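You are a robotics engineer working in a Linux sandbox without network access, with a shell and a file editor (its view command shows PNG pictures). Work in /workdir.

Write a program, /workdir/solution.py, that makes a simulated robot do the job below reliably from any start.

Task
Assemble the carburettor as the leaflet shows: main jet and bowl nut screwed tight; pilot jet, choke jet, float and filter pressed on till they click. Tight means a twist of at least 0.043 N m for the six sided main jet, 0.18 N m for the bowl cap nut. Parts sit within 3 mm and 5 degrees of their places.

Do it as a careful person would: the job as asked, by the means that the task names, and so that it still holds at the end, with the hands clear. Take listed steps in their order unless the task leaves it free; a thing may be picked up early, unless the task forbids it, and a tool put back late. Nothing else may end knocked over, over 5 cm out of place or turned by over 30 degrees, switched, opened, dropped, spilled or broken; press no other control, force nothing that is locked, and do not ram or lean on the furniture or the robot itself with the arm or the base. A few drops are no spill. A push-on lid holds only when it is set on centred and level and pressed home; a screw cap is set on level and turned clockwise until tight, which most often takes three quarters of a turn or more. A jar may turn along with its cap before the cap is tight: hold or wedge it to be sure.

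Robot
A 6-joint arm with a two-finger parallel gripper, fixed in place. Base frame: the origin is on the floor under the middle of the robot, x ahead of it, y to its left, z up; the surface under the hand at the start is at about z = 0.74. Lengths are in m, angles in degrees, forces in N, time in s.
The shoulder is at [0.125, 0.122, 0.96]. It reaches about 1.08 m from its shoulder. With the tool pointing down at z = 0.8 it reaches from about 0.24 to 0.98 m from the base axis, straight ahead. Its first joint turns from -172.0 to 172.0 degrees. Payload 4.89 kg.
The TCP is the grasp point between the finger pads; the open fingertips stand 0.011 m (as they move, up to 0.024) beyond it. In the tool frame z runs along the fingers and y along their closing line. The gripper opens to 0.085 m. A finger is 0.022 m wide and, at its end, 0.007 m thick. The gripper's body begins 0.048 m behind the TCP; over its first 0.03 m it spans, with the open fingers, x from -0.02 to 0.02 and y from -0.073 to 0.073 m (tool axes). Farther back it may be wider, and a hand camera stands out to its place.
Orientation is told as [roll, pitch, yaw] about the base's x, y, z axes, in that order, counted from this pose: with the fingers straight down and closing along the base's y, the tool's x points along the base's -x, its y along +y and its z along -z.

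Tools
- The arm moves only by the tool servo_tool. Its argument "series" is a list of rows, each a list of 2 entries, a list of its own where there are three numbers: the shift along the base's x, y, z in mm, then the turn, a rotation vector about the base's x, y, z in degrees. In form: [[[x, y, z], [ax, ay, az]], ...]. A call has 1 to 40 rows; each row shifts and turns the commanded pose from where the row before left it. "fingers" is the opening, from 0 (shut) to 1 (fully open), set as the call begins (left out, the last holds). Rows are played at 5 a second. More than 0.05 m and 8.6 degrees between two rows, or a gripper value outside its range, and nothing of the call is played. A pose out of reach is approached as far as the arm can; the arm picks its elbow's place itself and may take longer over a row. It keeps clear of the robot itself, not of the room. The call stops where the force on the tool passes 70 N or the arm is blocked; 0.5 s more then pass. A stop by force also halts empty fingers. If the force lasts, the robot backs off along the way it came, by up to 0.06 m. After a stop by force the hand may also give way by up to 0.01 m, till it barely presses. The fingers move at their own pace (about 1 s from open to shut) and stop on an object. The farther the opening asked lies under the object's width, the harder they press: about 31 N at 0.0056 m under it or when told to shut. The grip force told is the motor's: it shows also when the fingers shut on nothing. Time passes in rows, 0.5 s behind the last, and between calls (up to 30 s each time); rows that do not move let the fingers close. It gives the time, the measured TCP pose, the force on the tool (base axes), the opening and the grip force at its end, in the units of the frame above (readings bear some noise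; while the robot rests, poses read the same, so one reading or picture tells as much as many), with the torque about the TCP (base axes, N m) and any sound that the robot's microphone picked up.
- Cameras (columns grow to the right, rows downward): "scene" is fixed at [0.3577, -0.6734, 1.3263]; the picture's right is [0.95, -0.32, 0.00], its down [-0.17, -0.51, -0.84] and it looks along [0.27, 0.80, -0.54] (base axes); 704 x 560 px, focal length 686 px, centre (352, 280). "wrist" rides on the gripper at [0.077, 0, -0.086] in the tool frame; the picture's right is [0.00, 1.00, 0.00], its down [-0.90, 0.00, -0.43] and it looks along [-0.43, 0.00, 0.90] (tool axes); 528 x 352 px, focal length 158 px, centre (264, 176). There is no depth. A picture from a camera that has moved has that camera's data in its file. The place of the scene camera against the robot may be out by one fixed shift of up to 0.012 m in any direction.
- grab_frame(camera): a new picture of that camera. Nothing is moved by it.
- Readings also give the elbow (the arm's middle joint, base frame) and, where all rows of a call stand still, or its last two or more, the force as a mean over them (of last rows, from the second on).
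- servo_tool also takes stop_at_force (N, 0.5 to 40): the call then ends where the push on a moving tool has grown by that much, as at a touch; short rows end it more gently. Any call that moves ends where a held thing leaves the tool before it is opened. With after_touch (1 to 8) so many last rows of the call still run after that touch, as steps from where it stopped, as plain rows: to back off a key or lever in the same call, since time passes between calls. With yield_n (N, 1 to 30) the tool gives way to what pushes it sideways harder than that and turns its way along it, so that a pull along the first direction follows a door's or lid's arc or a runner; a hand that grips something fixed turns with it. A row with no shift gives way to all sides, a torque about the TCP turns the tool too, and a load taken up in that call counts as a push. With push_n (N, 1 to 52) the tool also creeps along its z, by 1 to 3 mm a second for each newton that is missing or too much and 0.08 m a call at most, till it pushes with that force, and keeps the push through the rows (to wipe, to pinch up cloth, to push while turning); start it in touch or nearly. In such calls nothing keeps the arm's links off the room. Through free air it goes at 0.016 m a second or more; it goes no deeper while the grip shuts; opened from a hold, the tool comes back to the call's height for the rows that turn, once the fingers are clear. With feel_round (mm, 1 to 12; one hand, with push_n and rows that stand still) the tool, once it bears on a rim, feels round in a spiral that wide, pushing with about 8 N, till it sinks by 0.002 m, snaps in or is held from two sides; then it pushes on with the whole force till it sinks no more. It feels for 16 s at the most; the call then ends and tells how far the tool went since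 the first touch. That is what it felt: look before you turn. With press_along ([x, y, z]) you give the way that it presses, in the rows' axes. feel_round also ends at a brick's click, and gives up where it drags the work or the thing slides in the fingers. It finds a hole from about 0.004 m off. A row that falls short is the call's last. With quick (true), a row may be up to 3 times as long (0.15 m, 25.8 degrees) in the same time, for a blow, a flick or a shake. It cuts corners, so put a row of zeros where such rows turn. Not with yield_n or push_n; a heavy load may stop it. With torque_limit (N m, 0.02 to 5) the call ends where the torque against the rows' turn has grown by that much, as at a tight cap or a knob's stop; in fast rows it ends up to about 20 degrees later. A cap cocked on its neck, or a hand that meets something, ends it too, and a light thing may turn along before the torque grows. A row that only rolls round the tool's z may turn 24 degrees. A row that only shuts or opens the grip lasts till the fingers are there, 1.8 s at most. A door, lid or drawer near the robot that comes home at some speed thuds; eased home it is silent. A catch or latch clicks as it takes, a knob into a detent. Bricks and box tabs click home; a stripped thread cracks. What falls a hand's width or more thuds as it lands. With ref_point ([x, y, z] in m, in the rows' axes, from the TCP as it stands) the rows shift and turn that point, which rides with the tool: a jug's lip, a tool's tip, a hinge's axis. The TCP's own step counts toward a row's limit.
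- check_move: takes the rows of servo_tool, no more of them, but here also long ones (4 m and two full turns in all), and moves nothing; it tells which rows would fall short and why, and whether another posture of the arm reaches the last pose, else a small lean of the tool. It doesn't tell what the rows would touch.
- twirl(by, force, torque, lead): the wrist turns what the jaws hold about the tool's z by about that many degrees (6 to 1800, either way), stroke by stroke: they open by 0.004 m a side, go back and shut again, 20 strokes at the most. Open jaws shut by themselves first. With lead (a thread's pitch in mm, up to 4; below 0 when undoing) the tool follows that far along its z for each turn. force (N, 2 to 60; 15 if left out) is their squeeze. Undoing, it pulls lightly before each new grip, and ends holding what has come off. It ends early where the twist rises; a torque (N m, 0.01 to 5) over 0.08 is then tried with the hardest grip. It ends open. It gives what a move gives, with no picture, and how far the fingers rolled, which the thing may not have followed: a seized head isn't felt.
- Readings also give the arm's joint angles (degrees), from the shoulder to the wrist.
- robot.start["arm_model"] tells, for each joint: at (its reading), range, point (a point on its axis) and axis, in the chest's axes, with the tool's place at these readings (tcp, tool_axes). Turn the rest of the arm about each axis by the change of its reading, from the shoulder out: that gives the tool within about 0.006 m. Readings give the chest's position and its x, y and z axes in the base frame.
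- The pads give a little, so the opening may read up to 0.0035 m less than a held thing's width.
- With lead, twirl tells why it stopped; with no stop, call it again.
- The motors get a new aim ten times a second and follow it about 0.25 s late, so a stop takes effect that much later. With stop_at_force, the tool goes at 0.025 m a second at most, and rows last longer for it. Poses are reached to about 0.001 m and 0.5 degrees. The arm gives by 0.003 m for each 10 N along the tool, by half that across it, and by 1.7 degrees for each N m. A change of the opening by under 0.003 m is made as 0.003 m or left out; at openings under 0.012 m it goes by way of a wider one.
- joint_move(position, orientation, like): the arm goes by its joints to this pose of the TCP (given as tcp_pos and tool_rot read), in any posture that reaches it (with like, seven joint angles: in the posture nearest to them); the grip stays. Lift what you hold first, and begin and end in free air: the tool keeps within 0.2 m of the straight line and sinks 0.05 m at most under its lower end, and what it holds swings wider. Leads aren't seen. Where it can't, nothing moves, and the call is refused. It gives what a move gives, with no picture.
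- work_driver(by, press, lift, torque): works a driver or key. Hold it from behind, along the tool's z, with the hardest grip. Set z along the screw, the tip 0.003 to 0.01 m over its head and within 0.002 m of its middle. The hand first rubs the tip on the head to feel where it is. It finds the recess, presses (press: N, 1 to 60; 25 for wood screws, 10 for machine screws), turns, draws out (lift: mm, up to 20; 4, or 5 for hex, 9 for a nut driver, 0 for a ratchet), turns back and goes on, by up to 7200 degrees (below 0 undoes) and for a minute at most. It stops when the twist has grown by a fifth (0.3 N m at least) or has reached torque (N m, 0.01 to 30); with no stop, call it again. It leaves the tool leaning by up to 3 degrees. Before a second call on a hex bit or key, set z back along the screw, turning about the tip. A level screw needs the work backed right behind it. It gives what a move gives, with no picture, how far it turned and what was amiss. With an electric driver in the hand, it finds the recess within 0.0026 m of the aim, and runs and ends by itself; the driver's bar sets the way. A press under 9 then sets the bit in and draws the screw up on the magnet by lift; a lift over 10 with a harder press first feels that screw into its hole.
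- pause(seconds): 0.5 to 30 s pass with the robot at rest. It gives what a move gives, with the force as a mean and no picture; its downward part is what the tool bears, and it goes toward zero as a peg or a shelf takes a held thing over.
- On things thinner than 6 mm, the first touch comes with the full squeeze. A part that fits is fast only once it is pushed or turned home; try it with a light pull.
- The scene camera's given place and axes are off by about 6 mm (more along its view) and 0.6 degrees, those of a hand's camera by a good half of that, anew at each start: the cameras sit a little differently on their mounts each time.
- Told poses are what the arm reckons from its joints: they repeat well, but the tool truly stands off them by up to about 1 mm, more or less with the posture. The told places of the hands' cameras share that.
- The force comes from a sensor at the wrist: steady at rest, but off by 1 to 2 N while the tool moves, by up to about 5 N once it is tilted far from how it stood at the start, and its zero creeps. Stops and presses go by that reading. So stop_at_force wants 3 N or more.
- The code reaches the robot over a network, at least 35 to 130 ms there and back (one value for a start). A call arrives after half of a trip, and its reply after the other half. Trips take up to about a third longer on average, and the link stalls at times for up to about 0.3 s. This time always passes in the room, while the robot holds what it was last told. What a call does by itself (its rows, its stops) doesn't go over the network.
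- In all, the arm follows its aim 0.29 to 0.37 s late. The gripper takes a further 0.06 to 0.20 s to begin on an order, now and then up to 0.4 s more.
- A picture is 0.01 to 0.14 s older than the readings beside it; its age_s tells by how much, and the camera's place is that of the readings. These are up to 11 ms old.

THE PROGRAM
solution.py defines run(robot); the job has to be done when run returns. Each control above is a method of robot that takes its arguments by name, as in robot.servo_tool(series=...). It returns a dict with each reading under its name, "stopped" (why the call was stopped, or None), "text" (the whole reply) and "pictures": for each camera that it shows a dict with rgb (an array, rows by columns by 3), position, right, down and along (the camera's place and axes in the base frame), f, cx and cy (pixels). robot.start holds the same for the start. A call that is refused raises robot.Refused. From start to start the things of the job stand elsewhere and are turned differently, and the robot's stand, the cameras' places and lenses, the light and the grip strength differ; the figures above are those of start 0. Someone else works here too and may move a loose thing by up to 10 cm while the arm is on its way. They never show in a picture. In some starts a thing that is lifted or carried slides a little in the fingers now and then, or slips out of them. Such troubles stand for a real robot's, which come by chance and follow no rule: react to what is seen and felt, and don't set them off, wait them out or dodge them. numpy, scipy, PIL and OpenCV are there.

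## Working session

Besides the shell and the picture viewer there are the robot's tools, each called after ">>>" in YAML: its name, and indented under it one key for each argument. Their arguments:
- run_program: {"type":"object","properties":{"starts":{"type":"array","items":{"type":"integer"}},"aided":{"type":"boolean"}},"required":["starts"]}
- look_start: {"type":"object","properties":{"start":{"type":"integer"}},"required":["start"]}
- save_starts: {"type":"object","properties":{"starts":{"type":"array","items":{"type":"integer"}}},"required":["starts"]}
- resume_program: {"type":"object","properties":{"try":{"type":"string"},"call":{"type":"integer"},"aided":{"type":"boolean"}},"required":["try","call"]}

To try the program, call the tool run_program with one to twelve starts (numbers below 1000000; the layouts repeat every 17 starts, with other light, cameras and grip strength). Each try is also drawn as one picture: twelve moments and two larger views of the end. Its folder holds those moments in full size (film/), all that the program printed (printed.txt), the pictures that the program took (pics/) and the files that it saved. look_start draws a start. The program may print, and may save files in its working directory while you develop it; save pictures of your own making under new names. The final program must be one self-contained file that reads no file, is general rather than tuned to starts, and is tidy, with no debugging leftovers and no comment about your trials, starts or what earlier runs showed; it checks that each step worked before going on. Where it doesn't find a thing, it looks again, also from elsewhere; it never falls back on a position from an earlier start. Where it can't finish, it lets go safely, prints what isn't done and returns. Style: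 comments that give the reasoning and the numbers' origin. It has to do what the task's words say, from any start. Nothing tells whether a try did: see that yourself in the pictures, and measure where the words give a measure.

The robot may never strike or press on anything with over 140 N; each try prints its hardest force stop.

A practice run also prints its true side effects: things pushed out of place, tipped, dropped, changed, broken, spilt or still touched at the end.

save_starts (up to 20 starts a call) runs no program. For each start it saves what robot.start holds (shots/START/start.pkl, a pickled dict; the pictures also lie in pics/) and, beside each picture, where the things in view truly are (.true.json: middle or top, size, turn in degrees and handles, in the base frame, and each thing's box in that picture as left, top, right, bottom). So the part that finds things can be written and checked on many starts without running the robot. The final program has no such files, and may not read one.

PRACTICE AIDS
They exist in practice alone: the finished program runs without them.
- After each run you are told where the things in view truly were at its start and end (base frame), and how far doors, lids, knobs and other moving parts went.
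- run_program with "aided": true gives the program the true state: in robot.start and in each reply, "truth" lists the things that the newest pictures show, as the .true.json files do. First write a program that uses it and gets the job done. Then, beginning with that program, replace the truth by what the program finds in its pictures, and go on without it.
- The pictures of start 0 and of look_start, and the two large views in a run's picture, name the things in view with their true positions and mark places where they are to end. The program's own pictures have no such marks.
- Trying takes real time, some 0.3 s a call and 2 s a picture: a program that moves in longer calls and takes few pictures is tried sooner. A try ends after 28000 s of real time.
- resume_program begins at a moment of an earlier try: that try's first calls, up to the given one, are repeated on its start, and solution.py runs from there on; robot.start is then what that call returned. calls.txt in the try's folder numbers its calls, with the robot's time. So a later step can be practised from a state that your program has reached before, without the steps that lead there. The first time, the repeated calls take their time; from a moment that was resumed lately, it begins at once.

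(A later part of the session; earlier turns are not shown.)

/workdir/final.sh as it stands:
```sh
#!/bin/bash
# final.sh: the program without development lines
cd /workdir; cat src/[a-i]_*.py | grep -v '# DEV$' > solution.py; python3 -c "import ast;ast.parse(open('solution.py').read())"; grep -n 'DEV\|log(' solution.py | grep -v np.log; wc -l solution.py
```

```bash
cd /workdir && cat src/i_job.py
```

```text
# ---------------------------------------------------------------------------
# The job.
# ---------------------------------------------------------------------------

TOUCH = 4.0    # N; the least push that stands clear of the force sensor's errors
PATIENCE = 12  # mishaps that one part may have; a search of the whole bench in vain counts as five

# First opening beyond the part's width, step (mm) and the squeeze that is enough (N): the gasket is
# a frail frame, and a hard squeeze flips the washer on edge.
LIGHT_GRIPS = {'gasket': (0.5, 0.25, 1.5), 'washer': (-1.5, 0.7, 6)}

# Parts whose place is checked by sight. The others are felt with the fingertips.
SEEN = ('float', 'gasket', 'bowl', 'washer')

# The seal that goes on before a part: lying askew, it keeps that part from going home.
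SEALS = {'bowl': 'gasket', 'nut': 'washer'}

# Parts that go into a bore or onto a spigot with little play, and could as well pass beside it.
SLIM = ('choke jet', 'pilot jet', 'needle', 'tube', 'filter')

# Offsets (mm) at which a part is offered to its seat, till it goes in.
# They lie along and across the pads; a part can slide along them, but not across.
OFFSETS = sorted(((u, v) for u in np.arange(-3, 3.1) for v in (-1, 0, 1)), key=lambda o: o[0] ** 2 + 3 * o[1] ** 2)[:11]


class Job:
    """The steps of the work, and what is known of the part whose turn it is."""

    def __init__(self, robot):
        self.arm = Arm(robot)
        self.world = World(self.arm)
        self.held = None       # (name, tool pose in the part's frame, width)
        self.last_seen = None  # where the part in work left the fingers
        self.way_out = None    # where the hand came from, while it is down at a part
        self.views = None      # pictures that have just shown where it is
        self.seated = None     # its seat, once it is let go or has slipped out there
        self.homes = {}        # where the thin parts were set out
        self.clicks = 0        # how many were heard before its turn
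        self.askew = 0         # how often it has been seen to lie askew in its seat

    # -- Handling ------------------------------------------------------------

    def carry(self, goal):
        """Brings the tool to the goal with room for the held part."""
        name, G, _ = self.held
        self.world.travel(goal, apply(inv(G), SHAPES[name].corners))
        self.check_grip()

    def check_grip(self):
        """On nothing, the fingers either shut or, if told to stop short, lose their squeeze."""
        if self.arm.reply['grasp_force'] < 0.6 or self.arm.width < self.held[2] - 3:
            raise Slipped('it slipped out of the fingers')

    def close_on(self, name, width):
        """Shuts the fingers: hard on what bears it, step by step on the two thin parts."""
        arm = self.arm
        if name not in LIGHT_GRIPS:
            arm.grip(0)
        else:
            # The squeeze grows by 6 N a millimetre. The fingers ignore steps under 3 mm,
            # so each trial begins from a wider opening.
            first, step, force = LIGHT_GRIPS[name]
            for opening in np.arange(width + first, width - 5, -step):
                arm.grip(width + 6)
                if arm.grip(opening)['grasp_force'] >= force:
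                    break
        log('grip', name, arm.width, arm.reply['grasp_force'])  # DEV

    def pick(self, name, views, G, width, pose, opening, aside=(0, 0), square=True):
        """Takes the part, which these views have shown at this pose, by the grasp G, and lifts it.

        With `square`, it has to be as wide in the fingers as the grasp says.
        """
        arm, world, shape = self.arm, self.world, SHAPES[name]
        arm.opening = opening
        world.failed.append(pose @ G)  # till it has worked
        world.travel(shift(*aside, CLEAR) @ pose @ G)
        # A last look, as someone may have moved the part meanwhile.
        view, others = world.look(), world.others(name)
        score = likeness([view], shape, pose, others)
        log('last look', name, score, world.told(name))  # DEV
        if score is not None and score < 0.15:
            raise Trouble('it was moved')
        pose = refine(views + [view], shape, pose, (1, 1, 0, 0, 0, 2), (1, 0, 0), others)
        T = pose @ G
        # Where the pads come within 2 mm of what the part lies on, they feel for it: that tells
        # the part's height better than the pictures do.
        spare = apply(T, box(*hand_boxes(opening)[0, :6]))[:, 2].min() - underside(name, pose)
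        feel = -1 < spare < 2
        self.way_out = shift(*aside, CLEAR) @ T
        arm.settle(self.way_out)
        if not arm.move(raised(T, 6), step=5, stop_at_force=TOUCH):
            arm.settle(raised(T, 6))
            touched = arm.lower(T[2, 3] - feel * (spare + 3), TOUCH, 1.5)
            if feel and touched and abs(arm.pose[2, 3] - T[2, 3] + spare) < 2:
                log('felt', arm.pose[2, 3] - T[2, 3] + spare)  # DEV
                pose = raised(pose, arm.pose[2, 3] - T[2, 3] + spare)
        log('at part', inv(G) @ inv(pose) @ arm.pose, arm.reply['stopped'])  # DEV
        if arm.pose[2, 3] - T[2, 3] > 2:
            raise Trouble('the fingers met something above it')
        world.origins.setdefault(name, world.foot(name))
        self.close_on(name, width)
        if arm.reply['grasp_force'] < 1.5 or arm.width < 3 or square and abs(arm.width - width) > 1 + 0.12 * width:
            world.misses.append(world.foot(name))
            arm.grip(opening)
            raise Trouble('the fingers did not close on it')
        # The fingers centre and square the part, but leave it where it was along the pads.
        slide = (inv(arm.pose) @ pose @ G)[:3, 3]
        self.held = name, G @ shift(-slide[0], 0, -slide[2]), arm.width
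        del world.poses[name]
        arm.aim = arm.pose
        arm.move(raised(arm.aim, 6), self.way_out, step=8)
        self.way_out = None
        self.check_grip()
        world.failed.pop()
        world.look(); log('lifted', world.told(name, arm.pose @ inv(self.held[1])))  # DEV

    def let_go(self, spare):
        """Opens by no more than `spare`, as other things may stand near, and draws the fingers out."""
        self.arm.grip(min(self.held[2] + spare, FULL_OPENING))
        self.held = None
        self.arm.move(raised(self.arm.aim, 25), step=10)

    def lay_down(self, pose):
        """Lowers the held part till it touches, quickly at first, and leaves it there."""
        name, G, _ = self.held
        T = pose @ G
        self.carry(raised(T, CLEAR))
        self.arm.lower(T[2, 3] + 8, TOUCH, 5) or self.arm.lower(T[2, 3] - 4, 3, 1.5)
        log('laid', name, self.arm.pose[2, 3] - T[2, 3])  # DEV
        self.let_go(8)
        self.world.poses[name] = pose
        self.world.used.append(self.world.foot(name))

    def places(self, name, G, width, near, rests):
        """Poses on free bench in which a part that is held so can be laid, the roomiest first."""
        room = self.world.room(name)
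        # The thin parts are best laid back on their ribs.
        if name in self.homes:
            yield from (way[1] for way in ways_to_pick(name, self.homes[name], G, width, room)[:1] if way[0] > 1)
        for spot, (rest, period) in product(self.world.free_spots(name, near), rests):
            for yaw in range(0, max(period, 1), 30):
                ways = ways_to_pick(name, shift(*spot) @ turn(z=yaw) @ rest, G, width, room)
                if ways and ways[0][0] > 2.5:
                    yield ways[0][1]

    def detour(self, planner, pose, plan):
        """A way to pick the part up, and a place to lay it from which it is easier to take."""
        first = None
        for k, (pick, rest) in enumerate(planner.moves(pose)[:60]):
            for place in islice(self.places(planner.name, *pick[:2], pose[:3, 3], [rest]), 24):
                if planner.eases(place, plan[0] + 0.7 if plan else 0):
                    return pick, place
                first = first or (pick, place)
            if first and k > 8:
                break
        # With no way to take it as it lies, any move is worth a try.
        return None if plan else first

    def push_out(self, name, T, way):
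        """Pushes a part that no grasp reaches along with one finger."""
        arm, world = self.arm, self.world
        world.failed.append(T)
        arm.opening = FULL_OPENING
        world.travel(raised(T, 20))
        arm.settle(raised(T, 12))
        arm.lower(T[2, 3] - 1, TOUCH, 1.5)
        log('nudge down', name, inv(T) @ arm.pose, arm.reply['stopped'])  # DEV
        if arm.pose[2, 3] < T[2, 3] + 3:
            arm.move(shift(*way) @ arm.aim, step=1.5, stop_at_force=8)
            world.poses[name] = shift(*way) @ world.poses[name]
        log('drawn', name, inv(T) @ arm.pose, arm.force, arm.reply['stopped'])  # DEV
        arm.move(raised(arm.aim, 25), step=10)

    def take(self, name):
        """Picks the part up so that it can go to its seat, laying it elsewhere first if need be.

        Returns the seat's pose in the body's frame, and the height over it at which to let go.
        """
        world = self.world
        for _ in range(6):
            views = self.views or world.locate(name, self.last_seen)
            self.views, self.last_seen, pose = None, None, world.poses[name]
            if name in SET_OUT_AT and underside(name, pose) > world.table + SET_OUT_AT[name][0] - 2:
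                self.homes.setdefault(name, pose)
            planner = Planner(name, world.body, world.room(name))
            plan = planner.direct(pose)
            log('plan', name, inv(world.body) @ pose, plan and (round(plan[0], 1), plan[1]), world.told(name))  # DEV
            detour = self.detour(planner, pose, plan) if plan is None or plan[0] < Planner.EASY else None
            if detour:
                log('detour', detour[1])  # DEV
                self.pick(name, views, *detour[0], square=False)
                self.lay_down(detour[1])
            elif plan:
                _, _, pick, seat, height = plan
                self.pick(name, views, *pick)
                return inv(world.body) @ seat, height
            elif nudge := planner.nudge(pose):
                self.push_out(name, *nudge)
            else:
                world.misses.append(world.foot(name))
                break
        raise Trouble('the hand has no room to take it')

    # -- Fitting -------------------------------------------------------------

    def offer(self, name, seat, height):
        """Brings the held part into its seat, as deep as it goes under a light push."""
        arm, world, fit = self.arm, self.world, FITS[name]
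        G = self.held[1]
        self.carry(raised(world.body @ seat @ G, fit.entry + 6))
        # The arm's told poses are off by up to 1 mm, with its posture: so the body is seen anew from here.
        view, part = world.look(), arm.pose @ inv(G)
        body = refine([view], SHAPES['body'], world.body, (1, 1, 0.3, 0, 0, 0.2), (1, 0, 0),
                      world.others('body') + [(SHAPES[name], part)])
        log('hover', name, 'body', inv(world.body) @ body, world.told(name, part))  # DEV
        T, clear = body @ seat @ G, fit.entry + 3
        for u, v in OFFSETS:
            aside = np.cross(u * T[:3, 1], (0, 0, 1)) + v * T[:3, 1]
            arm.point(shift(*aside + (0, 0, clear)) @ T, inv(G)[:3, 3])
            log('aimed', inv(body @ seat) @ arm.pose @ inv(G))  # DEV
            arm.lower(T[2, 3] + height - 0.5, fit.push, 1.2)
            self.check_grip()
            depth = arm.pose[2, 3] - T[2, 3]
            log('offer', name, u, v, inv(body @ seat) @ arm.pose @ inv(G), arm.force, arm.reply['stopped'])  # DEV
            # A slim part may have swung aside in the fingers and passed outside: the long tube by a slide
            # on its way, the others only after a push on the rim.
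            if depth < fit.inside and (name not in SLIM or name != 'tube' and (u, v) == (0, 0)):
                return body @ seat
            # A part that has slid down in the fingers seems to stand too high, though it's in its seat.
            if name in SLIM + ('main jet', 'float') and depth < fit.entry + 3:
                if self.hemmed_in(body[:3, 0] if name == 'float' else T[:3, 1]):
                    return body @ seat
            if not fit.inside < depth < fit.entry + 3:
                break
            clear = max(clear, depth + 3)
            arm.move(raised(arm.aim, clear - depth), step=8)
        raise Blocked('it does not go into its place')

    def hemmed_in(self, way):
        """Whether the held part, lifted off what it stands on, meets a wall within 2.5 mm on both sides."""
        start = self.arm.aim
        lifted = raised(start, 1)
        self.arm.move(lifted)
        walled = all(self.arm.move(shift(*side * way) @ lifted, step=0.7, rest=2, stop_at_force=3)
                     for side in (2.5, -2.5))
        self.arm.move(lifted, *[start] * walled, rest=2)
        log('hemmed', walled)  # DEV
        return walled

    def push_till_click(self, lowest):
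        """Pushes straight down, harder each time: a push fit takes 6 to 30 N. The arm gives by 1 mm for 3 N."""
        for force in (18, 26, 34):
            if self.arm.clicks == self.clicks:
                self.arm.lower(lowest - force / 3 - 2, force, 1)
                log('push', force, self.arm.pose[2, 3] - lowest, self.arm.clicks - self.clicks)  # DEV
        if self.arm.clicks == self.clicks:
            raise Missing('it did not click')

    def feel_top(self, name, seat):
        """Touches the part's top with the shut fingertips. Returns how much higher it stands than it should."""
        arm, room = self.arm, self.world.room(name)
        top = SHAPES[name].corners[:, 2].max()
        T = max((seat @ grasps(0, top, along=along, spin=spin)[0][0]
                 for along in (0, -5, 5) for spin in range(0, 360, 15)),
                key=lambda T: min(room.from_above(T, 0, -1), 2) - 0.1 * norm((T - seat)[:2, 3])
                - 0.003 * abs(arm.posture(T)[1] - arm.posture(arm.aim)[1]))
        self.world.travel(raised(T, FITS[name].entry + 15))
        arm.grip(0)
        if not arm.lower(T[2, 3] + 8, TOUCH, 5):
            arm.settle(raised(T, 8))
            arm.lower(T[2, 3] - 4, TOUCH, 1.5)
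        off = arm.pose[2, 3] - T[2, 3]
        log('feel', name, off, arm.reply['stopped'])  # DEV
        if not -2.5 < off < FITS[name].entry:
            raise Missing('it is not felt in its place')
        return off

    def screw(self, name, seat):
        """Turns the part clockwise by its flats till the twist has twice in a row reached its mark."""
        arm, room = self.arm, self.world.room(name)
        flats, tips, start, squeeze, torque, lead = THREADS[name]
        if self.held is None:
            self.feel_top(name, seat)
            arm.move(raised(arm.aim, 15), step=8)
            T = max((raised(seat @ S @ grasps(flats, tips, spin=90)[0][0], start) for S in turns(60)),
                    key=lambda T: min(room(T, flats + 8), 1) - 0.01 * abs(arm.posture(T)[1] + 30))
            arm.opening = flats + 8
            self.world.travel(raised(T, 20))
            arm.settle(raised(T, 10))
            if arm.lower(T[2, 3], TOUCH, 2):
                raise Trouble('the fingers do not fit round it')
        self.held, tight = None, 0
        # Both threads are about three turns long.
        for _ in range(5):
            reply = arm.read(arm.robot.twirl(by=480, force=squeeze, torque=torque, lead=lead))
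            arm.aim, arm.opening = arm.pose, arm.width
            log('twirl', name, (inv(seat) @ arm.pose)[:3, 3] - (0, 0, fingertip(flats) + tips), reply.get('fingers rolled'), reply['stopped'])  # DEV
            stopped = 'rose to the torque' in (reply['stopped'] or '')
            tight = tight + 1 if stopped and (tight == 0 or reply['fingers rolled'] < 30) else int(stopped)
            if tight == 2:
                break
        arm.move(raised(arm.aim, 25), step=10)
        if tight < 2:
            raise Trouble('it does not come tight')

    def inspect(self, name, seat):
        """Looks whether the part lies in its seat. If it lies askew, it is to be taken from there."""
        world, shape = self.world, SHAPES[name]
        world.poses[name] = seat
        views, others = world.look_at(apply(seat, shape.middle), (150, 185, 230)), world.others(name)
        del world.poses[name]
        # The gasket's frame is 4 mm wide: that far aside, its inner edge would pass for its outer one.
        asides = (0, -4, 4) if name == 'gasket' else (0,)
        poses = [refine(views, shape, seat @ shift(*start), (2, 2, 2, 4, 4, 3 * (name in SAME_AFTER)),
                        (3, 2, 1, 0), others) for start in product(asides, asides, (0, 3.5))]
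        score, pose = world.weigh(name, [(likeness(views, shape, T, others) or 0, T) for T in poses], others)[0]
        if views and score < 0.3:
            free = leaning(views, name, [pose, raised(seat, 12)], world.table, others)
            free_score, free = world.weigh(name, [free], others)[0]
            log('  free', score, free_score, inv(seat) @ free)  # DEV
            if free_score > max(score + 0.06, CONVINCING):
                score, pose = free_score, free
        off = norm(apply(pose, shape.corners) - apply(seat, shape.corners)).max()
        log('inspect', name, score, inv(seat) @ pose, off, world.told(name, seat), world.told(name, pose))  # DEV
        if score < 0.25:
            raise Missing('it is not seen in its place')
        # The pictures tell a height only to about 3 mm: so a pose near the seat has to fit them clearly better.
        askew = off > 2 and score > (likeness(views, shape, seat, others) or 0) + 0.05
        # A float that has fallen into its forks is taken up again, to be pushed home in the grasp.
        if askew or name == 'float':
            world.poses[name], self.views = pose, views
            self.askew += 1
            raise Missing('it lies askew')

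    def secure(self, name, seat):
        """Presses or screws home a part that stands in its seat, and checks that it is there."""
        if name in SEEN:
            return self.inspect(name, seat)
        if name in THREADS:
            self.screw(name, seat)
        off = self.feel_top(name, seat)
        if name in ('choke jet', 'pilot jet', 'filter'):
            self.push_till_click(self.arm.pose[2, 3] - off)
        # The fingertips tell a height to about 1 mm. What stands higher gets a light push, and is tried again.
        elif off > 1.5:
            self.arm.lower(self.arm.pose[2, 3] - off, 10, 1.2)
            raise Trouble(f'it stood {off:.1f} mm too high')
        self.arm.move(raised(self.arm.aim, 25), step=10)

    def install(self, name):
        """One attempt at a part, from where it is to home."""
        if self.seated is None:
            seat, height = self.take(name)
            if name in SEALS and self.askew > 1:
                raise Blocked('something under it keeps it askew')
            seat = self.offer(name, seat, height)
            # These two may tip under a fingertip, so they are pushed home in the grasp.
            if name in ('float', 'filter'):
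                self.push_till_click((seat @ self.held[1])[2, 3])
            # An upright hand stays round the nut, but lets it settle level on its thread.
            if name == 'nut' and self.held[1][2, 2] < -0.99:
                self.arm.grip(self.held[2] + 5)
            else:
                self.let_go(5)
            self.seated = seat
        if name not in ('float', 'filter') or self.arm.clicks == self.clicks:
            self.secure(name, self.seated)
        log('done', name)  # DEV
        self.world.poses[name], self.seated = self.seated, None
        self.world.fitted.add(name)

    def recover(self, name, trouble):
        """Gets the hand empty and clear after a mishap."""
        arm, seat = self.arm, self.world.body @ FITS[name].seat
        arm.aim = arm.pose
        if isinstance(trouble, Missing):
            self.seated, self.last_seen = None, self.world.body[:3, 3]
        # One that has been in the hand and shows nowhere may sit in its seat after all.
        elif isinstance(trouble, Lost) and name in self.world.origins:
            self.seated = seat
        # So may one that lay askew there, once the fingers have touched it.
        elif self.askew and name in self.world.poses and norm((self.world.foot(name) - seat[:3, 3])[:2]) < 10:
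            self.seated = seat
        if self.held and not isinstance(trouble, Slipped):
            with suppress(Slipped):
                self.put_aside()
        if self.held:
            G = self.held[1]
            self.last_seen, self.held = self.world.foot(name, arm.pose @ inv(G)), None
            self.world.look(); log('SLIP', name, inv(self.world.body) @ arm.pose @ inv(G), self.world.told(name, arm.pose @ inv(G)))  # DEV
            # Over its seat, a part often falls right into it: so that is tried first.
            if norm((self.last_seen - seat[:3, 3])[:2]) < SHAPES[name].radius + 10:
                self.seated = seat
        # The robot may tell of the same slip once more as the hand moves off.
        with suppress(Slipped):
            arm.move(raised(arm.aim, 30) if self.way_out is None else self.way_out, step=10)
        self.way_out = None

    def put_aside(self):
        """Lays the held part on free bench or, with no way there, on what is under it."""
        arm, (name, G, width) = self.arm, self.held
        arm.move(raised(arm.aim, 20), step=8)
        for place in islice(self.places(name, G, width, arm.pose[:3, 3], RESTS[name]), 0, 20, 5):
            try:
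                return self.lay_down(place)
            except Slipped:
                raise
            except Trouble:
                arm.move(raised(arm.aim, 20), step=8)
        arm.lower(self.world.table, TOUCH, 5)
        self.last_seen = self.world.foot(name, arm.pose @ inv(G))
        self.let_go(8)

    def fit(self, name, patience=PATIENCE):
        """Works at a part till it is home or has had too many mishaps. Returns whether it is home.

        A part that was home before is checked anew.
        """
        world = self.world
        self.views = self.last_seen = None
        self.seated = world.poses.pop(name) if name in world.fitted else None
        world.fitted.discard(name)
        world.misses, world.failed, world.leniency = [], [], 0.0
        self.clicks, self.askew = self.arm.clicks, 0
        while patience > 0:
            try:
                self.install(name)
                return True
            except (Trouble, self.arm.robot.Refused) as trouble:
                print(f'{name}: {trouble}')
                log('TROUBLE', name, trouble)  # DEV
                patience -= 5 if isinstance(trouble, Lost) else 1
                self.recover(name, trouble)
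                if isinstance(trouble, Blocked) and name in SEALS:
                    return self.fit(SEALS[name]) and self.fit(name, patience)
        return False

    def assemble(self):
        """Fits the parts in their order. Later ones cover earlier ones, so it ends at one that won't go in."""
        self.world.survey()
        log('survey', {n: self.world.foot(n)[:2].round().tolist() for n in self.world.poses})  # DEV
        for name in PARTS:
            if not self.fit(name):
                if DEV.get('go on'): log('GIVEN UP', name); continue  # DEV
                return


def run(robot):
    """Does the job, and ends with the hand empty and 80 mm clear of the work."""
    job = Job(robot)
    DEV['job'] = job  # DEV
    try:
        job.assemble()
    except (Trouble, robot.Refused) as trouble:
        print(trouble)
    with suppress(Trouble, robot.Refused):
        if job.held:
            job.put_aside()
        job.arm.move(raised(job.arm.aim, 80), step=20)
    left = [name for name in PARTS if name not in job.world.fitted]
    print('Not fitted: ' + ', '.join(left) if left else 'The carburettor is assembled.')
```

```bash
cd /workdir && ./final.sh && awk 'length>120' solution.py | wc -l && python3 -m pyflakes solution.py 2>&1 | head; cp solution.py v/final_a.py
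```

```text
2203 solution.py
0
python3.13: No module named pyflakes
```

>>> run_program:
  starts: [1003,1004,1005,1006,1007,1008,1009,1010,1011,1012,1013,1014]

```text
start 1003: the program ran to its end; ended at 1097 s after 434 calls; force stops 0; side effects: none; picture: runs/061_start1003/film.png
truly, at the start (base frame, m): float needle middle [0.62, -0.171, 0.748], turned 69.0 degrees; emulsion tube middle [0.758, -0.099, 0.756], turned -44.0 degrees; bowl gasket middle [0.638, -0.254, 0.755], turned -113.0 degrees; drilled float bowl middle [0.547, -0.055, 0.756], turned 2.0 degrees; fibre washer middle [0.637, 0.098, 0.758], turned -92.0 degrees; pilot jet middle [0.654, -0.159, 0.744], turned -40.0 degrees; choke jet middle [0.608, -0.018, 0.745], turned -142.0 degrees; six sided main jet middle [0.716, 0.134, 0.744], turned -11.0 degrees; twin float middle [0.74, 0.241, 0.749], turned 53.0 degrees; bowl cap nut middle [0.725, -0.173, 0.751], turned -139.0 degrees; fuel filter middle [0.623, -0.069, 0.751], turned -137.0 degrees; jet block middle [0.614, 0.144, 0.748], turned -92.0 degrees; carburettor leaflet middle [0.904, 0.051, 0.873], turned -91.0 degrees
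truly, at the end (base frame, m): bowl gasket middle [0.7, -0.039, 0.821], turned -90.0 degrees; drilled float bowl middle [0.7, -0.04, 0.837], turned 90.0 degrees; fibre washer middle [0.7, -0.04, 0.854], turned -105.0 degrees; bowl cap nut middle [0.7, -0.04, 0.866], turned -152.0 degrees; fuel filter middle [0.726, -0.09, 0.84], turned -44.0 degrees; carburettor leaflet middle [0.904, 0.051, 0.873], turned -91.0 degrees; ribbed board middle [0.638, -0.254, 0.747], turned -113.0 degrees; peg block middle [0.74, -0.31, 0.748], turned -90.0 degrees; jet block middle [0.614, 0.144, 0.748], turned -92.0 degrees
The carburettor is assembled.

start 1004: the program ran to its end; ended at 1370 s after 560 calls; force stops 0; side effects: none; picture: runs/061_start1004/film.png
truly, at the start (base frame, m): emulsion tube middle [0.833, 0.175, 0.756], turned 50.0 degrees; bowl gasket middle [0.668, -0.132, 0.755], turned -79.0 degrees; drilled float bowl middle [0.767, -0.065, 0.756], turned -55.0 degrees; fibre washer middle [0.653, 0.259, 0.758], turned -73.0 degrees; pilot jet middle [0.824, 0.082, 0.744], turned 16.0 degrees; choke jet middle [0.637, 0.052, 0.745], turned 177.0 degrees; six sided main jet middle [0.831, 0.002, 0.744], turned 63.0 degrees; twin float middle [0.537, 0.122, 0.749], turned 82.0 degrees; bowl cap nut middle [0.564, -0.031, 0.751], turned 45.0 degrees; fuel filter middle [0.555, -0.199, 0.751], turned -131.0 degrees; thirty amp fuse middle [0.653, -0.37, 0.759], turned -90.0 degrees; ten amp fuse middle [0.653, -0.4, 0.759], turned -90.0 degrees; ten amp fuse middle [0.653, -0.34, 0.759], turned -90.0 degrees; slotted block middle [0.68, -0.385, 0.748], turned -90.0 degrees; twenty amp fuse middle [0.707, -0.37, 0.759], turned -90.0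 degrees; fifteen amp fuse middle [0.707, -0.4, 0.759], turned -90.0 degrees
truly, at the end (base frame, m): bowl gasket middle [0.7, 0.061, 0.821], turned -90.0 degrees; drilled float bowl middle [0.7, 0.06, 0.837], turned -90.0 degrees; fibre washer middle [0.7, 0.06, 0.854], turned 68.0 degrees; bowl cap nut middle [0.7, 0.06, 0.866], turned 43.0 degrees; fuel filter middle [0.726, 0.01, 0.84], turned -102.0 degrees; ribbed board middle [0.668, -0.132, 0.747], turned -79.0 degrees; peg block middle [0.74, -0.21, 0.748], turned -90.0 degrees; carburettor leaflet middle [0.967, 0.148, 0.873], turned -92.0 degrees; jet block middle [0.616, 0.295, 0.748], turned -73.0 degrees; fifteen amp fuse middle [0.707, -0.34, 0.759], turned -90.0 degrees; ten amp fuse middle [0.653, -0.34, 0.759], turned -90.0 degrees; twenty amp fuse middle [0.707, -0.37, 0.759], turned -90.0 degrees; thirty amp fuse middle [0.653, -0.37, 0.759], turned -90.0 degrees; slotted block middle [0.68, -0.385, 0.748], turned -90.0 degrees; fifteen amp fuse middle [0.707, -0.4, 0.759], turned -90.0 degrees; ten amp fuse middle [0.653, -0.4, 0.759], turned -90.0 degrees
needle: it slipped out of the fingers
needle: it slipped out of the fingers
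washer: it slipped out of the fingers
The carburettor is assembled.

start 1005: the program ran to its end; ended at 891 s after 368 calls; force stops 0; side effects: none; picture: runs/061_start1005/film.png
truly, at the start (base frame, m): emulsion tube middle [0.799, 0.244, 0.756], turned 70.0 degrees; bowl gasket middle [0.736, -0.092, 0.755], turned -104.0 degrees; drilled float bowl middle [0.572, -0.117, 0.756], turned -155.0 degrees; fibre washer middle [0.677, 0.214, 0.758], turned -99.0 degrees; pilot jet middle [0.855, 0.047, 0.744], turned 98.0 degrees; choke jet middle [0.662, 0.147, 0.745], turned -87.0 degrees; six sided main jet middle [0.658, -0.031, 0.744], turned -72.0 degrees; twin float middle [0.772, 0.373, 0.749], turned 65.0 degrees; bowl cap nut middle [0.646, 0.102, 0.751], turned 28.0 degrees; fuel filter middle [0.834, -0.054, 0.751], turned 135.0 degrees; jet block middle [0.659, 0.262, 0.748], turned -99.0 degrees
truly, at the end (base frame, m): bowl gasket middle [0.75, 0.06, 0.821], turned -90.0 degrees; drilled float bowl middle [0.75, 0.06, 0.837], turned -89.0 degrees; bowl cap nut middle [0.75, 0.06, 0.866], turned 48.0 degrees; fuel filter middle [0.776, 0.01, 0.84], turned -76.0 degrees; ribbed board middle [0.736, -0.092, 0.747], turned -104.0 degrees; carburettor leaflet middle [1.021, 0.082, 0.873], turned -76.0 degrees; jet block middle [0.659, 0.262, 0.748], turned -99.0 degrees; slotted block middle [0.73, -0.385, 0.748], turned -90.0 degrees
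The carburettor is assembled.

start 1006: the program ran to its end; ended at 1150 s after 472 calls; force stops 0; side effects: none; picture: runs/061_start1006/film.png
truly, at the start (base frame, m): float needle middle [0.606, -0.033, 0.748], turned -65.0 degrees; emulsion tube middle [0.789, -0.114, 0.756], turned -12.0 degrees; bowl gasket middle [0.55, -0.119, 0.755], turned -101.0 degrees; drilled float bowl middle [0.758, -0.212, 0.756], turned -109.0 degrees; fibre washer middle [0.66, 0.069, 0.758], turned -95.0 degrees; pilot jet middle [0.778, 0.138, 0.744], turned 49.0 degrees; choke jet middle [0.753, 0.062, 0.745], turned 164.0 degrees; six sided main jet middle [0.81, -0.067, 0.744], turned 180.0 degrees; twin float middle [0.533, 0.072, 0.749], turned 100.0 degrees; bowl cap nut middle [0.595, -0.33, 0.751], turned 46.0 degrees; fuel filter middle [0.639, -0.298, 0.751], turned 171.0 degrees; ribbed board middle [0.55, -0.119, 0.747], turned -101.0 degrees; jet block middle [0.64, 0.116, 0.748], turned -95.0 degrees
truly, at the end (base frame, m): bowl gasket middle [0.7, -0.04, 0.821], turned -90.0 degrees; drilled float bowl middle [0.7, -0.04, 0.837], turned -89.0 degrees; fibre washer middle [0.7, -0.039, 0.854], turned -111.0 degrees; bowl cap nut middle [0.7, -0.04, 0.866], turned 92.0 degrees; fuel filter middle [0.726, -0.09, 0.84], turned 1.0 degrees; carburettor leaflet middle [0.947, -0.122, 0.873], turned -91.0 degrees; ribbed board middle [0.55, -0.119, 0.747], turned -101.0 degrees; peg block middle [0.687, -0.312, 0.748], turned -110.0 degrees; jet block middle [0.64, 0.116, 0.748], turned -95.0 degrees; fifteen amp fuse middle [0.707, -0.44, 0.759], turned -90.0 degrees; ten amp fuse middle [0.653, -0.44, 0.759], turned -90.0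 degrees; twenty amp fuse middle [0.707, -0.47, 0.759], turned -90.0 degrees; thirty amp fuse middle [0.653, -0.47, 0.759], turned -90.0 degrees; slotted block middle [0.68, -0.485, 0.748], turned -90.0 degrees; fifteen amp fuse middle [0.707, -0.5, 0.759], turned -90.0 degrees
filter: it slipped out of the fingers
filter: it is not felt in its place
filter: it slipped out of the fingers
The carburettor is assembled.

start 1007: the program ran to its end; ended at 1102 s after 471 calls; force stops 0; side effects: none; picture: runs/061_start1007/film.png
truly, at the start (base frame, m): emulsion tube middle [0.471, 0.149, 0.756], turned -100.0 degrees; bowl gasket middle [0.557, -0.122, 0.755], turned -62.0 degrees; drilled float bowl middle [0.664, -0.09, 0.756], turned 77.0 degrees; fibre washer middle [0.642, 0.173, 0.758], turned -91.0 degrees; pilot jet middle [0.755, 0.311, 0.744], turned -99.0 degrees; choke jet middle [0.555, 0.1, 0.745], turned 41.0 degrees; six sided main jet middle [0.603, 0.319, 0.744], turned -116.0 degrees; twin float middle [0.717, 0.211, 0.749], turned -35.0 degrees; bowl cap nut middle [0.834, -0.171, 0.751], turned 145.0 degrees; fuel filter middle [0.523, -0.191, 0.751], turned 0.0 degrees; jet block middle [0.618, 0.219, 0.748], turned -91.0 degrees; ribbed board middle [0.557, -0.122, 0.747], turned -62.0 degrees
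truly, at the end (base frame, m): bowl gasket middle [0.65, 0.06, 0.821], turned -90.0 degrees; drilled float bowl middle [0.65, 0.06, 0.837], turned 90.0 degrees; bowl cap nut middle [0.65, 0.06, 0.866], turned 149.0 degrees; fuel filter middle [0.676, 0.01, 0.84], turned -60.0 degrees; ribbed board middle [0.557, -0.122, 0.747], turned -62.0 degrees; carburettor leaflet middle [0.922, 0.114, 0.873], turned -92.0 degrees; peg block middle [0.69, -0.21, 0.748], turned -90.0 degrees; jet block middle [0.618, 0.219, 0.748], turned -91.0 degrees; fifteen amp fuse middle [0.657, -0.34, 0.759], turned -90.0 degrees; ten amp fuse middle [0.603, -0.34, 0.759], turned -90.0 degrees; twenty amp fuse middle [0.657, -0.37, 0.759], turned -90.0 degrees; thirty amp fuse middle [0.603, -0.37, 0.759], turned -90.0 degrees; slotted block middle [0.63, -0.385, 0.748], turned -90.0 degrees; fifteen amp fuse middle [0.657, -0.4, 0.759], turned -90.0 degrees
gasket: it lies askew
gasket: the fingers did not close on it
The carburettor is assembled.

start 1008: the program ran to its end; ended at 978 s after 385 calls; force stops 0; side effects: none; picture: runs/061_start1008/film.png
truly, at the start (base frame, m): float needle middle [0.641, -0.176, 0.748], turned -97.0 degrees; emulsion tube middle [0.729, 0.017, 0.756], turned 70.0 degrees; bowl gasket middle [0.541, -0.14, 0.755], turned -99.0 degrees; drilled float bowl middle [0.73, -0.211, 0.756], turned 101.0 degrees; fibre washer middle [0.608, 0.151, 0.758], turned -84.0 degrees; pilot jet middle [0.496, 0.044, 0.744], turned 86.0 degrees; choke jet middle [0.527, 0.017, 0.745], turned -107.0 degrees; twin float middle [0.753, 0.198, 0.749], turned -84.0 degrees; bowl cap nut middle [0.5, -0.279, 0.751], turned 23.0 degrees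; fuel filter middle [0.621, -0.299, 0.751], turned 125.0 degrees; jet block middle [0.578, 0.193, 0.748], turned -84.0 degrees; ribbed board middle [0.541, -0.14, 0.747], turned -99.0 degrees; carburettor leaflet middle [0.919, 0.007, 0.873], turned -87.0 degrees
truly, at the end (base frame, m): bowl gasket middle [0.65, -0.039, 0.821], turned -90.0 degrees; drilled float bowl middle [0.65, -0.04, 0.837], turned 90.0 degrees; bowl cap nut middle [0.65, -0.04, 0.866], turned 26.0 degrees; fuel filter middle [0.676, -0.09, 0.84], turned -104.0 degrees; ribbed board middle [0.541, -0.14, 0.747], turned -99.0 degrees; carburettor leaflet middle [0.919, 0.007, 0.873], turned -87.0 degrees; peg block middle [0.673, -0.341, 0.748], turned -86.0 degrees; jet block middle [0.578, 0.193, 0.748], turned -84.0 degrees
The carburettor is assembled.

start 1009: the program ran to its end; ended at 1031 s after 409 calls; force stops 0; side effects: none; picture: runs/061_start1009/film.png
truly, at the start (base frame, m): emulsion tube middle [0.603, 0.069, 0.756], turned -5.0 degrees; bowl gasket middle [0.659, -0.33, 0.755], turned -99.0 degrees; drilled float bowl middle [0.598, -0.136, 0.756], turned -129.0 degrees; fibre washer middle [0.746, 0.048, 0.758], turned -93.0 degrees; pilot jet middle [0.844, -0.181, 0.744], turned -98.0 degrees; choke jet middle [0.695, -0.045, 0.745], turned -145.0 degrees; six sided main jet middle [0.68, -0.006, 0.744], turned -102.0 degrees; twin float middle [0.841, 0.01, 0.749], turned -139.0 degrees; bowl cap nut middle [0.6, -0.405, 0.751], turned -43.0 degrees; fuel filter middle [0.819, -0.505, 0.751], turned 171.0 degrees; jet block middle [0.723, 0.094, 0.748], turned -93.0 degrees
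truly, at the end (base frame, m): bowl gasket middle [0.75, -0.14, 0.821], turned -90.0 degrees; drilled float bowl middle [0.75, -0.14, 0.837], turned -90.0 degrees; fibre washer middle [0.75, -0.14, 0.854], turned -94.0 degrees; bowl cap nut middle [0.75, -0.14, 0.866], turned -33.0 degrees; fuel filter middle [0.776, -0.19, 0.84], turned -114.0 degrees; ribbed board middle [0.659, -0.33, 0.747], turned -99.0 degrees; carburettor leaflet middle [1.016, -0.16, 0.873], turned -87.0 degrees; peg block middle [0.79, -0.41, 0.748], turned -90.0 degrees; jet block middle [0.723, 0.094, 0.748], turned -93.0 degrees; fifteen amp fuse middle [0.757, -0.54, 0.759], turned -90.0 degrees; ten amp fuse middle [0.703, -0.54, 0.759], turned -90.0 degrees; twenty amp fuse middle [0.757, -0.57, 0.759], turned -90.0 degrees; thirty amp fuse middle [0.703, -0.57, 0.759], turned -90.0 degrees; slotted block middle [0.73, -0.585, 0.748], turned -90.0 degrees; fifteen amp fuse middle [0.757, -0.6, 0.759], turned -90.0 degrees; ten amp fuse middle [0.703, -0.6, 0.759], turned -90.0 degrees
pilot jet: it slipped out of the fingers
The carburettor is assembled.

start 1010: the program ran to its end; ended at 841 s after 407 calls; force stops 0; side effects: none; picture: runs/061_start1010/film.png
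truly, at the start (base frame, m): emulsion tube middle [0.612, 0.033, 0.756], turned -22.0 degrees; bowl gasket middle [0.621, -0.232, 0.755], turned -109.0 degrees; drilled float bowl middle [0.764, -0.23, 0.756], turned 2.0 degrees; fibre washer middle [0.764, 0.066, 0.758], turned -64.0 degrees; pilot jet middle [0.82, 0.041, 0.744], turned 71.0 degrees; choke jet middle [0.601, -0.012, 0.745], turned -141.0 degrees; six sided main jet middle [0.841, 0.004, 0.744], turned 115.0 degrees; twin float middle [0.637, -0.136, 0.749], turned 45.0 degrees; bowl cap nut middle [0.59, -0.365, 0.751], turned -26.0 degrees; fuel filter middle [0.832, -0.1, 0.751], turned 141.0 degrees; jet block middle [0.722, 0.095, 0.748], turned -64.0 degrees
truly, at the end (base frame, m): bowl gasket middle [0.621, -0.232, 0.755], turned -109.0 degrees; drilled float bowl middle [0.764, -0.23, 0.756], turned 2.0 degrees; fibre washer middle [0.764, 0.066, 0.758], turned -64.0 degrees; pilot jet middle [0.729, -0.077, 0.835], turned 168.0 degrees; choke jet middle [0.729, -0.103, 0.835], turned -89.0 degrees; six sided main jet middle [0.841, 0.004, 0.744], turned 115.0 degrees; twin float middle [0.637, -0.136, 0.749], turned 45.0 degrees; bowl cap nut middle [0.59, -0.365, 0.751], turned -26.0 degrees; fuel filter middle [0.832, -0.1, 0.751], turned 141.0 degrees; ribbed board middle [0.621, -0.232, 0.747], turned -109.0 degrees; ten amp fuse middle [0.703, -0.49, 0.759], turned -90.0 degrees; thirty amp fuse middle [0.703, -0.52, 0.759], turned -90.0 degrees; peg block middle [0.79, -0.36, 0.748], turned -90.0 degrees; fifteen amp fuse middle [0.757, -0.49, 0.759], turned -90.0 degrees; ten amp fuse middle [0.703, -0.55, 0.759], turned -90.0 degrees; slotted block middle [0.73, -0.535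, 0.748], turned -90.0 degrees
needle: it was not found on the bench
needle: it was not found on the bench
needle: the hand has no room to take it
needle: the fingers did not close on it
Not fitted: needle, tube, main jet, float, gasket, bowl, washer, nut, filter

start 1011: the program ran to its end; ended at 1001 s after 397 calls; force stops 0; side effects: none; picture: runs/061_start1011/film.png
truly, at the start (base frame, m): emulsion tube middle [0.702, 0.057, 0.756], turned -37.0 degrees; bowl gasket middle [0.647, -0.185, 0.755], turned -100.0 degrees; drilled float bowl middle [0.773, -0.303, 0.756], turned 99.0 degrees; fibre washer middle [0.547, 0.07, 0.758], turned -75.0 degrees; choke jet middle [0.522, -0.158, 0.745], turned 151.0 degrees; twin float middle [0.627, 0.119, 0.749], turned 88.0 degrees; bowl cap nut middle [0.579, -0.306, 0.751], turned 130.0 degrees; fuel filter middle [0.412, -0.123, 0.751], turned 15.0 degrees; jet block middle [0.512, 0.108, 0.748], turned -75.0 degrees
truly, at the end (base frame, m): bowl gasket middle [0.6, -0.04, 0.821], turned -90.0 degrees; drilled float bowl middle [0.6, -0.04, 0.837], turned 90.0 degrees; bowl cap nut middle [0.6, -0.04, 0.866], turned 151.0 degrees; fuel filter middle [0.626, -0.09, 0.84], turned -34.0 degrees; ribbed board middle [0.647, -0.185, 0.747], turned -100.0 degrees; peg block middle [0.64, -0.31, 0.748], turned -90.0 degrees; carburettor leaflet middle [0.88, 0.016, 0.873], turned -99.0 degrees; jet block middle [0.512, 0.108, 0.748], turned -75.0 degrees; fifteen amp fuse middle [0.607, -0.44, 0.759], turned -90.0 degrees; ten amp fuse middle [0.553, -0.44, 0.759], turned -90.0 degrees; twenty amp fuse middle [0.607, -0.47, 0.759], turned -90.0 degrees; thirty amp fuse middle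 [0.553, -0.47, 0.759], turned -90.0 degrees; slotted block middle [0.58, -0.485, 0.748], turned -90.0 degrees; fifteen amp fuse middle [0.607, -0.5, 0.759], turned -90.0 degrees; ten amp fuse middle [0.553, -0.5, 0.759], turned -90.0 degrees
The carburettor is assembled.

start 1012: the program ran to its end; ended at 952 s after 389 calls; force stops 0; side effects: none; picture: runs/061_start1012/film.png
truly, at the start (base frame, m): emulsion tube middle [0.52, -0.043, 0.756], turned 52.0 degrees; bowl gasket middle [0.606, -0.153, 0.755], turned -76.0 degrees; drilled float bowl middle [0.765, -0.163, 0.756], turned 115.0 degrees; fibre washer middle [0.606, 0.037, 0.758], turned -121.0 degrees; pilot jet middle [0.604, 0.208, 0.744], turned -66.0 degrees; choke jet middle [0.699, -0.188, 0.745], turned 61.0 degrees; six sided main jet middle [0.753, 0.293, 0.744], turned 84.0 degrees; twin float middle [0.604, 0.272, 0.749], turned 106.0 degrees; bowl cap nut middle [0.535, -0.135, 0.751], turned -116.0 degrees; fuel filter middle [0.69, -0.247, 0.751], turned -152.0 degrees
truly, at the end (base frame, m): bowl gasket middle [0.7, -0.04, 0.821], turned -90.0 degrees; drilled float bowl middle [0.7, -0.04, 0.837], turned 90.0 degrees; bowl cap nut middle [0.7, -0.04, 0.866], turned -90.0 degrees; fuel filter middle [0.726, -0.09, 0.84], turned -60.0 degrees; ribbed board middle [0.606, -0.153, 0.747], turned -76.0 degrees; peg block middle [0.74, -0.31, 0.748], turned -90.0 degrees; carburettor leaflet middle [0.98, 0.015, 0.873], turned -101.0 degrees; jet block middle [0.608, 0.088, 0.748], turned -121.0 degrees
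choke jet: it slipped out of the fingers
The carburettor is assembled.

start 1013: the program ran to its end; ended at 1090 s after 459 calls; force stops 0; side effects: none; picture: runs/061_start1013/film.png
truly, at the start (base frame, m): emulsion tube middle [0.592, -0.031, 0.756], turned 61.0 degrees; bowl gasket middle [0.59, -0.279, 0.755], turned -101.0 degrees; drilled float bowl middle [0.495, -0.051, 0.756], turned 28.0 degrees; fibre washer middle [0.702, 0.069, 0.758], turned -56.0 degrees; pilot jet middle [0.573, -0.071, 0.744], turned -107.0 degrees; choke jet middle [0.737, -0.084, 0.745], turned -61.0 degrees; six sided main jet middle [0.563, -0.156, 0.744], turned -28.0 degrees; twin float middle [0.525, 0.227, 0.749], turned -156.0 degrees; bowl cap nut middle [0.659, -0.293, 0.751], turned 81.0 degrees; fuel filter middle [0.457, -0.136, 0.751], turned -173.0 degrees; jet block middle [0.656, 0.092, 0.748], turned -56.0 degrees
truly, at the end (base frame, m): bowl gasket middle [0.65, -0.09, 0.821], turned -90.0 degrees; drilled float bowl middle [0.65, -0.09, 0.837], turned 91.0 degrees; bowl cap nut middle [0.65, -0.09, 0.866], turned 89.0 degrees; fuel filter middle [0.676, -0.14, 0.84], turned -60.0 degrees; ribbed board middle [0.59, -0.279, 0.747], turned -101.0 degrees; peg block middle [0.69, -0.36, 0.748], turned -90.0 degrees; carburettor leaflet middle [0.92, 0.0, 0.873], turned -92.0 degrees; jet block middle [0.656, 0.092, 0.748], turned -56.0 degrees; ten amp fuse middle [0.603, -0.49, 0.759], turned -90.0 degrees; slotted block middle [0.63, -0.535, 0.748], turned -90.0 degrees
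gasket: it lies askew
gasket: the fingers did not close on it
The carburettor is assembled.

start 1014: the program ran to its end; ended at 958 s after 383 calls; force stops 0; side effects: none; picture: runs/061_start1014/film.png
truly, at the start (base frame, m): float needle middle [0.601, 0.151, 0.748], turned 121.0 degrees; emulsion tube middle [0.708, 0.11, 0.756], turned -74.0 degrees; bowl gasket middle [0.678, -0.147, 0.755], turned -70.0 degrees; drilled float bowl middle [0.8, -0.148, 0.756], turned 60.0 degrees; fibre washer middle [0.7, 0.169, 0.758], turned -114.0 degrees; pilot jet middle [0.656, 0.053, 0.744], turned -21.0 degrees; choke jet middle [0.646, 0.091, 0.745], turned -87.0 degrees; six sided main jet middle [0.599, -0.127, 0.744], turned -63.0 degrees; twin float middle [0.872, 0.298, 0.749], turned -161.0 degrees; bowl cap nut middle [0.583, -0.003, 0.751], turned -116.0 degrees; fuel filter middle [0.866, -0.018, 0.751], turned 71.0 degrees; ribbed board middle [0.678, -0.147, 0.747], turned -70.0 degrees
truly, at the end (base frame, m): bowl gasket middle [0.75, 0.011, 0.821], turned -90.0 degrees; drilled float bowl middle [0.75, 0.01, 0.837], turned 91.0 degrees; fibre washer middle [0.75, 0.011, 0.854], turned -117.0 degrees; bowl cap nut middle [0.75, 0.01, 0.866], turned -147.0 degrees; fuel filter middle [0.776, -0.04, 0.84], turned -61.0 degrees; ribbed board middle [0.678, -0.147, 0.747], turned -70.0 degrees; carburettor leaflet middle [1.009, -0.058, 0.873], turned -88.0 degrees; peg block middle [0.79, -0.26, 0.748], turned -90.0 degrees; jet block middle [0.696, 0.22, 0.748], turned -114.0 degrees; slotted block middle [0.73, -0.435, 0.748], turned -90.0 degrees
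The carburettor is assembled.
```

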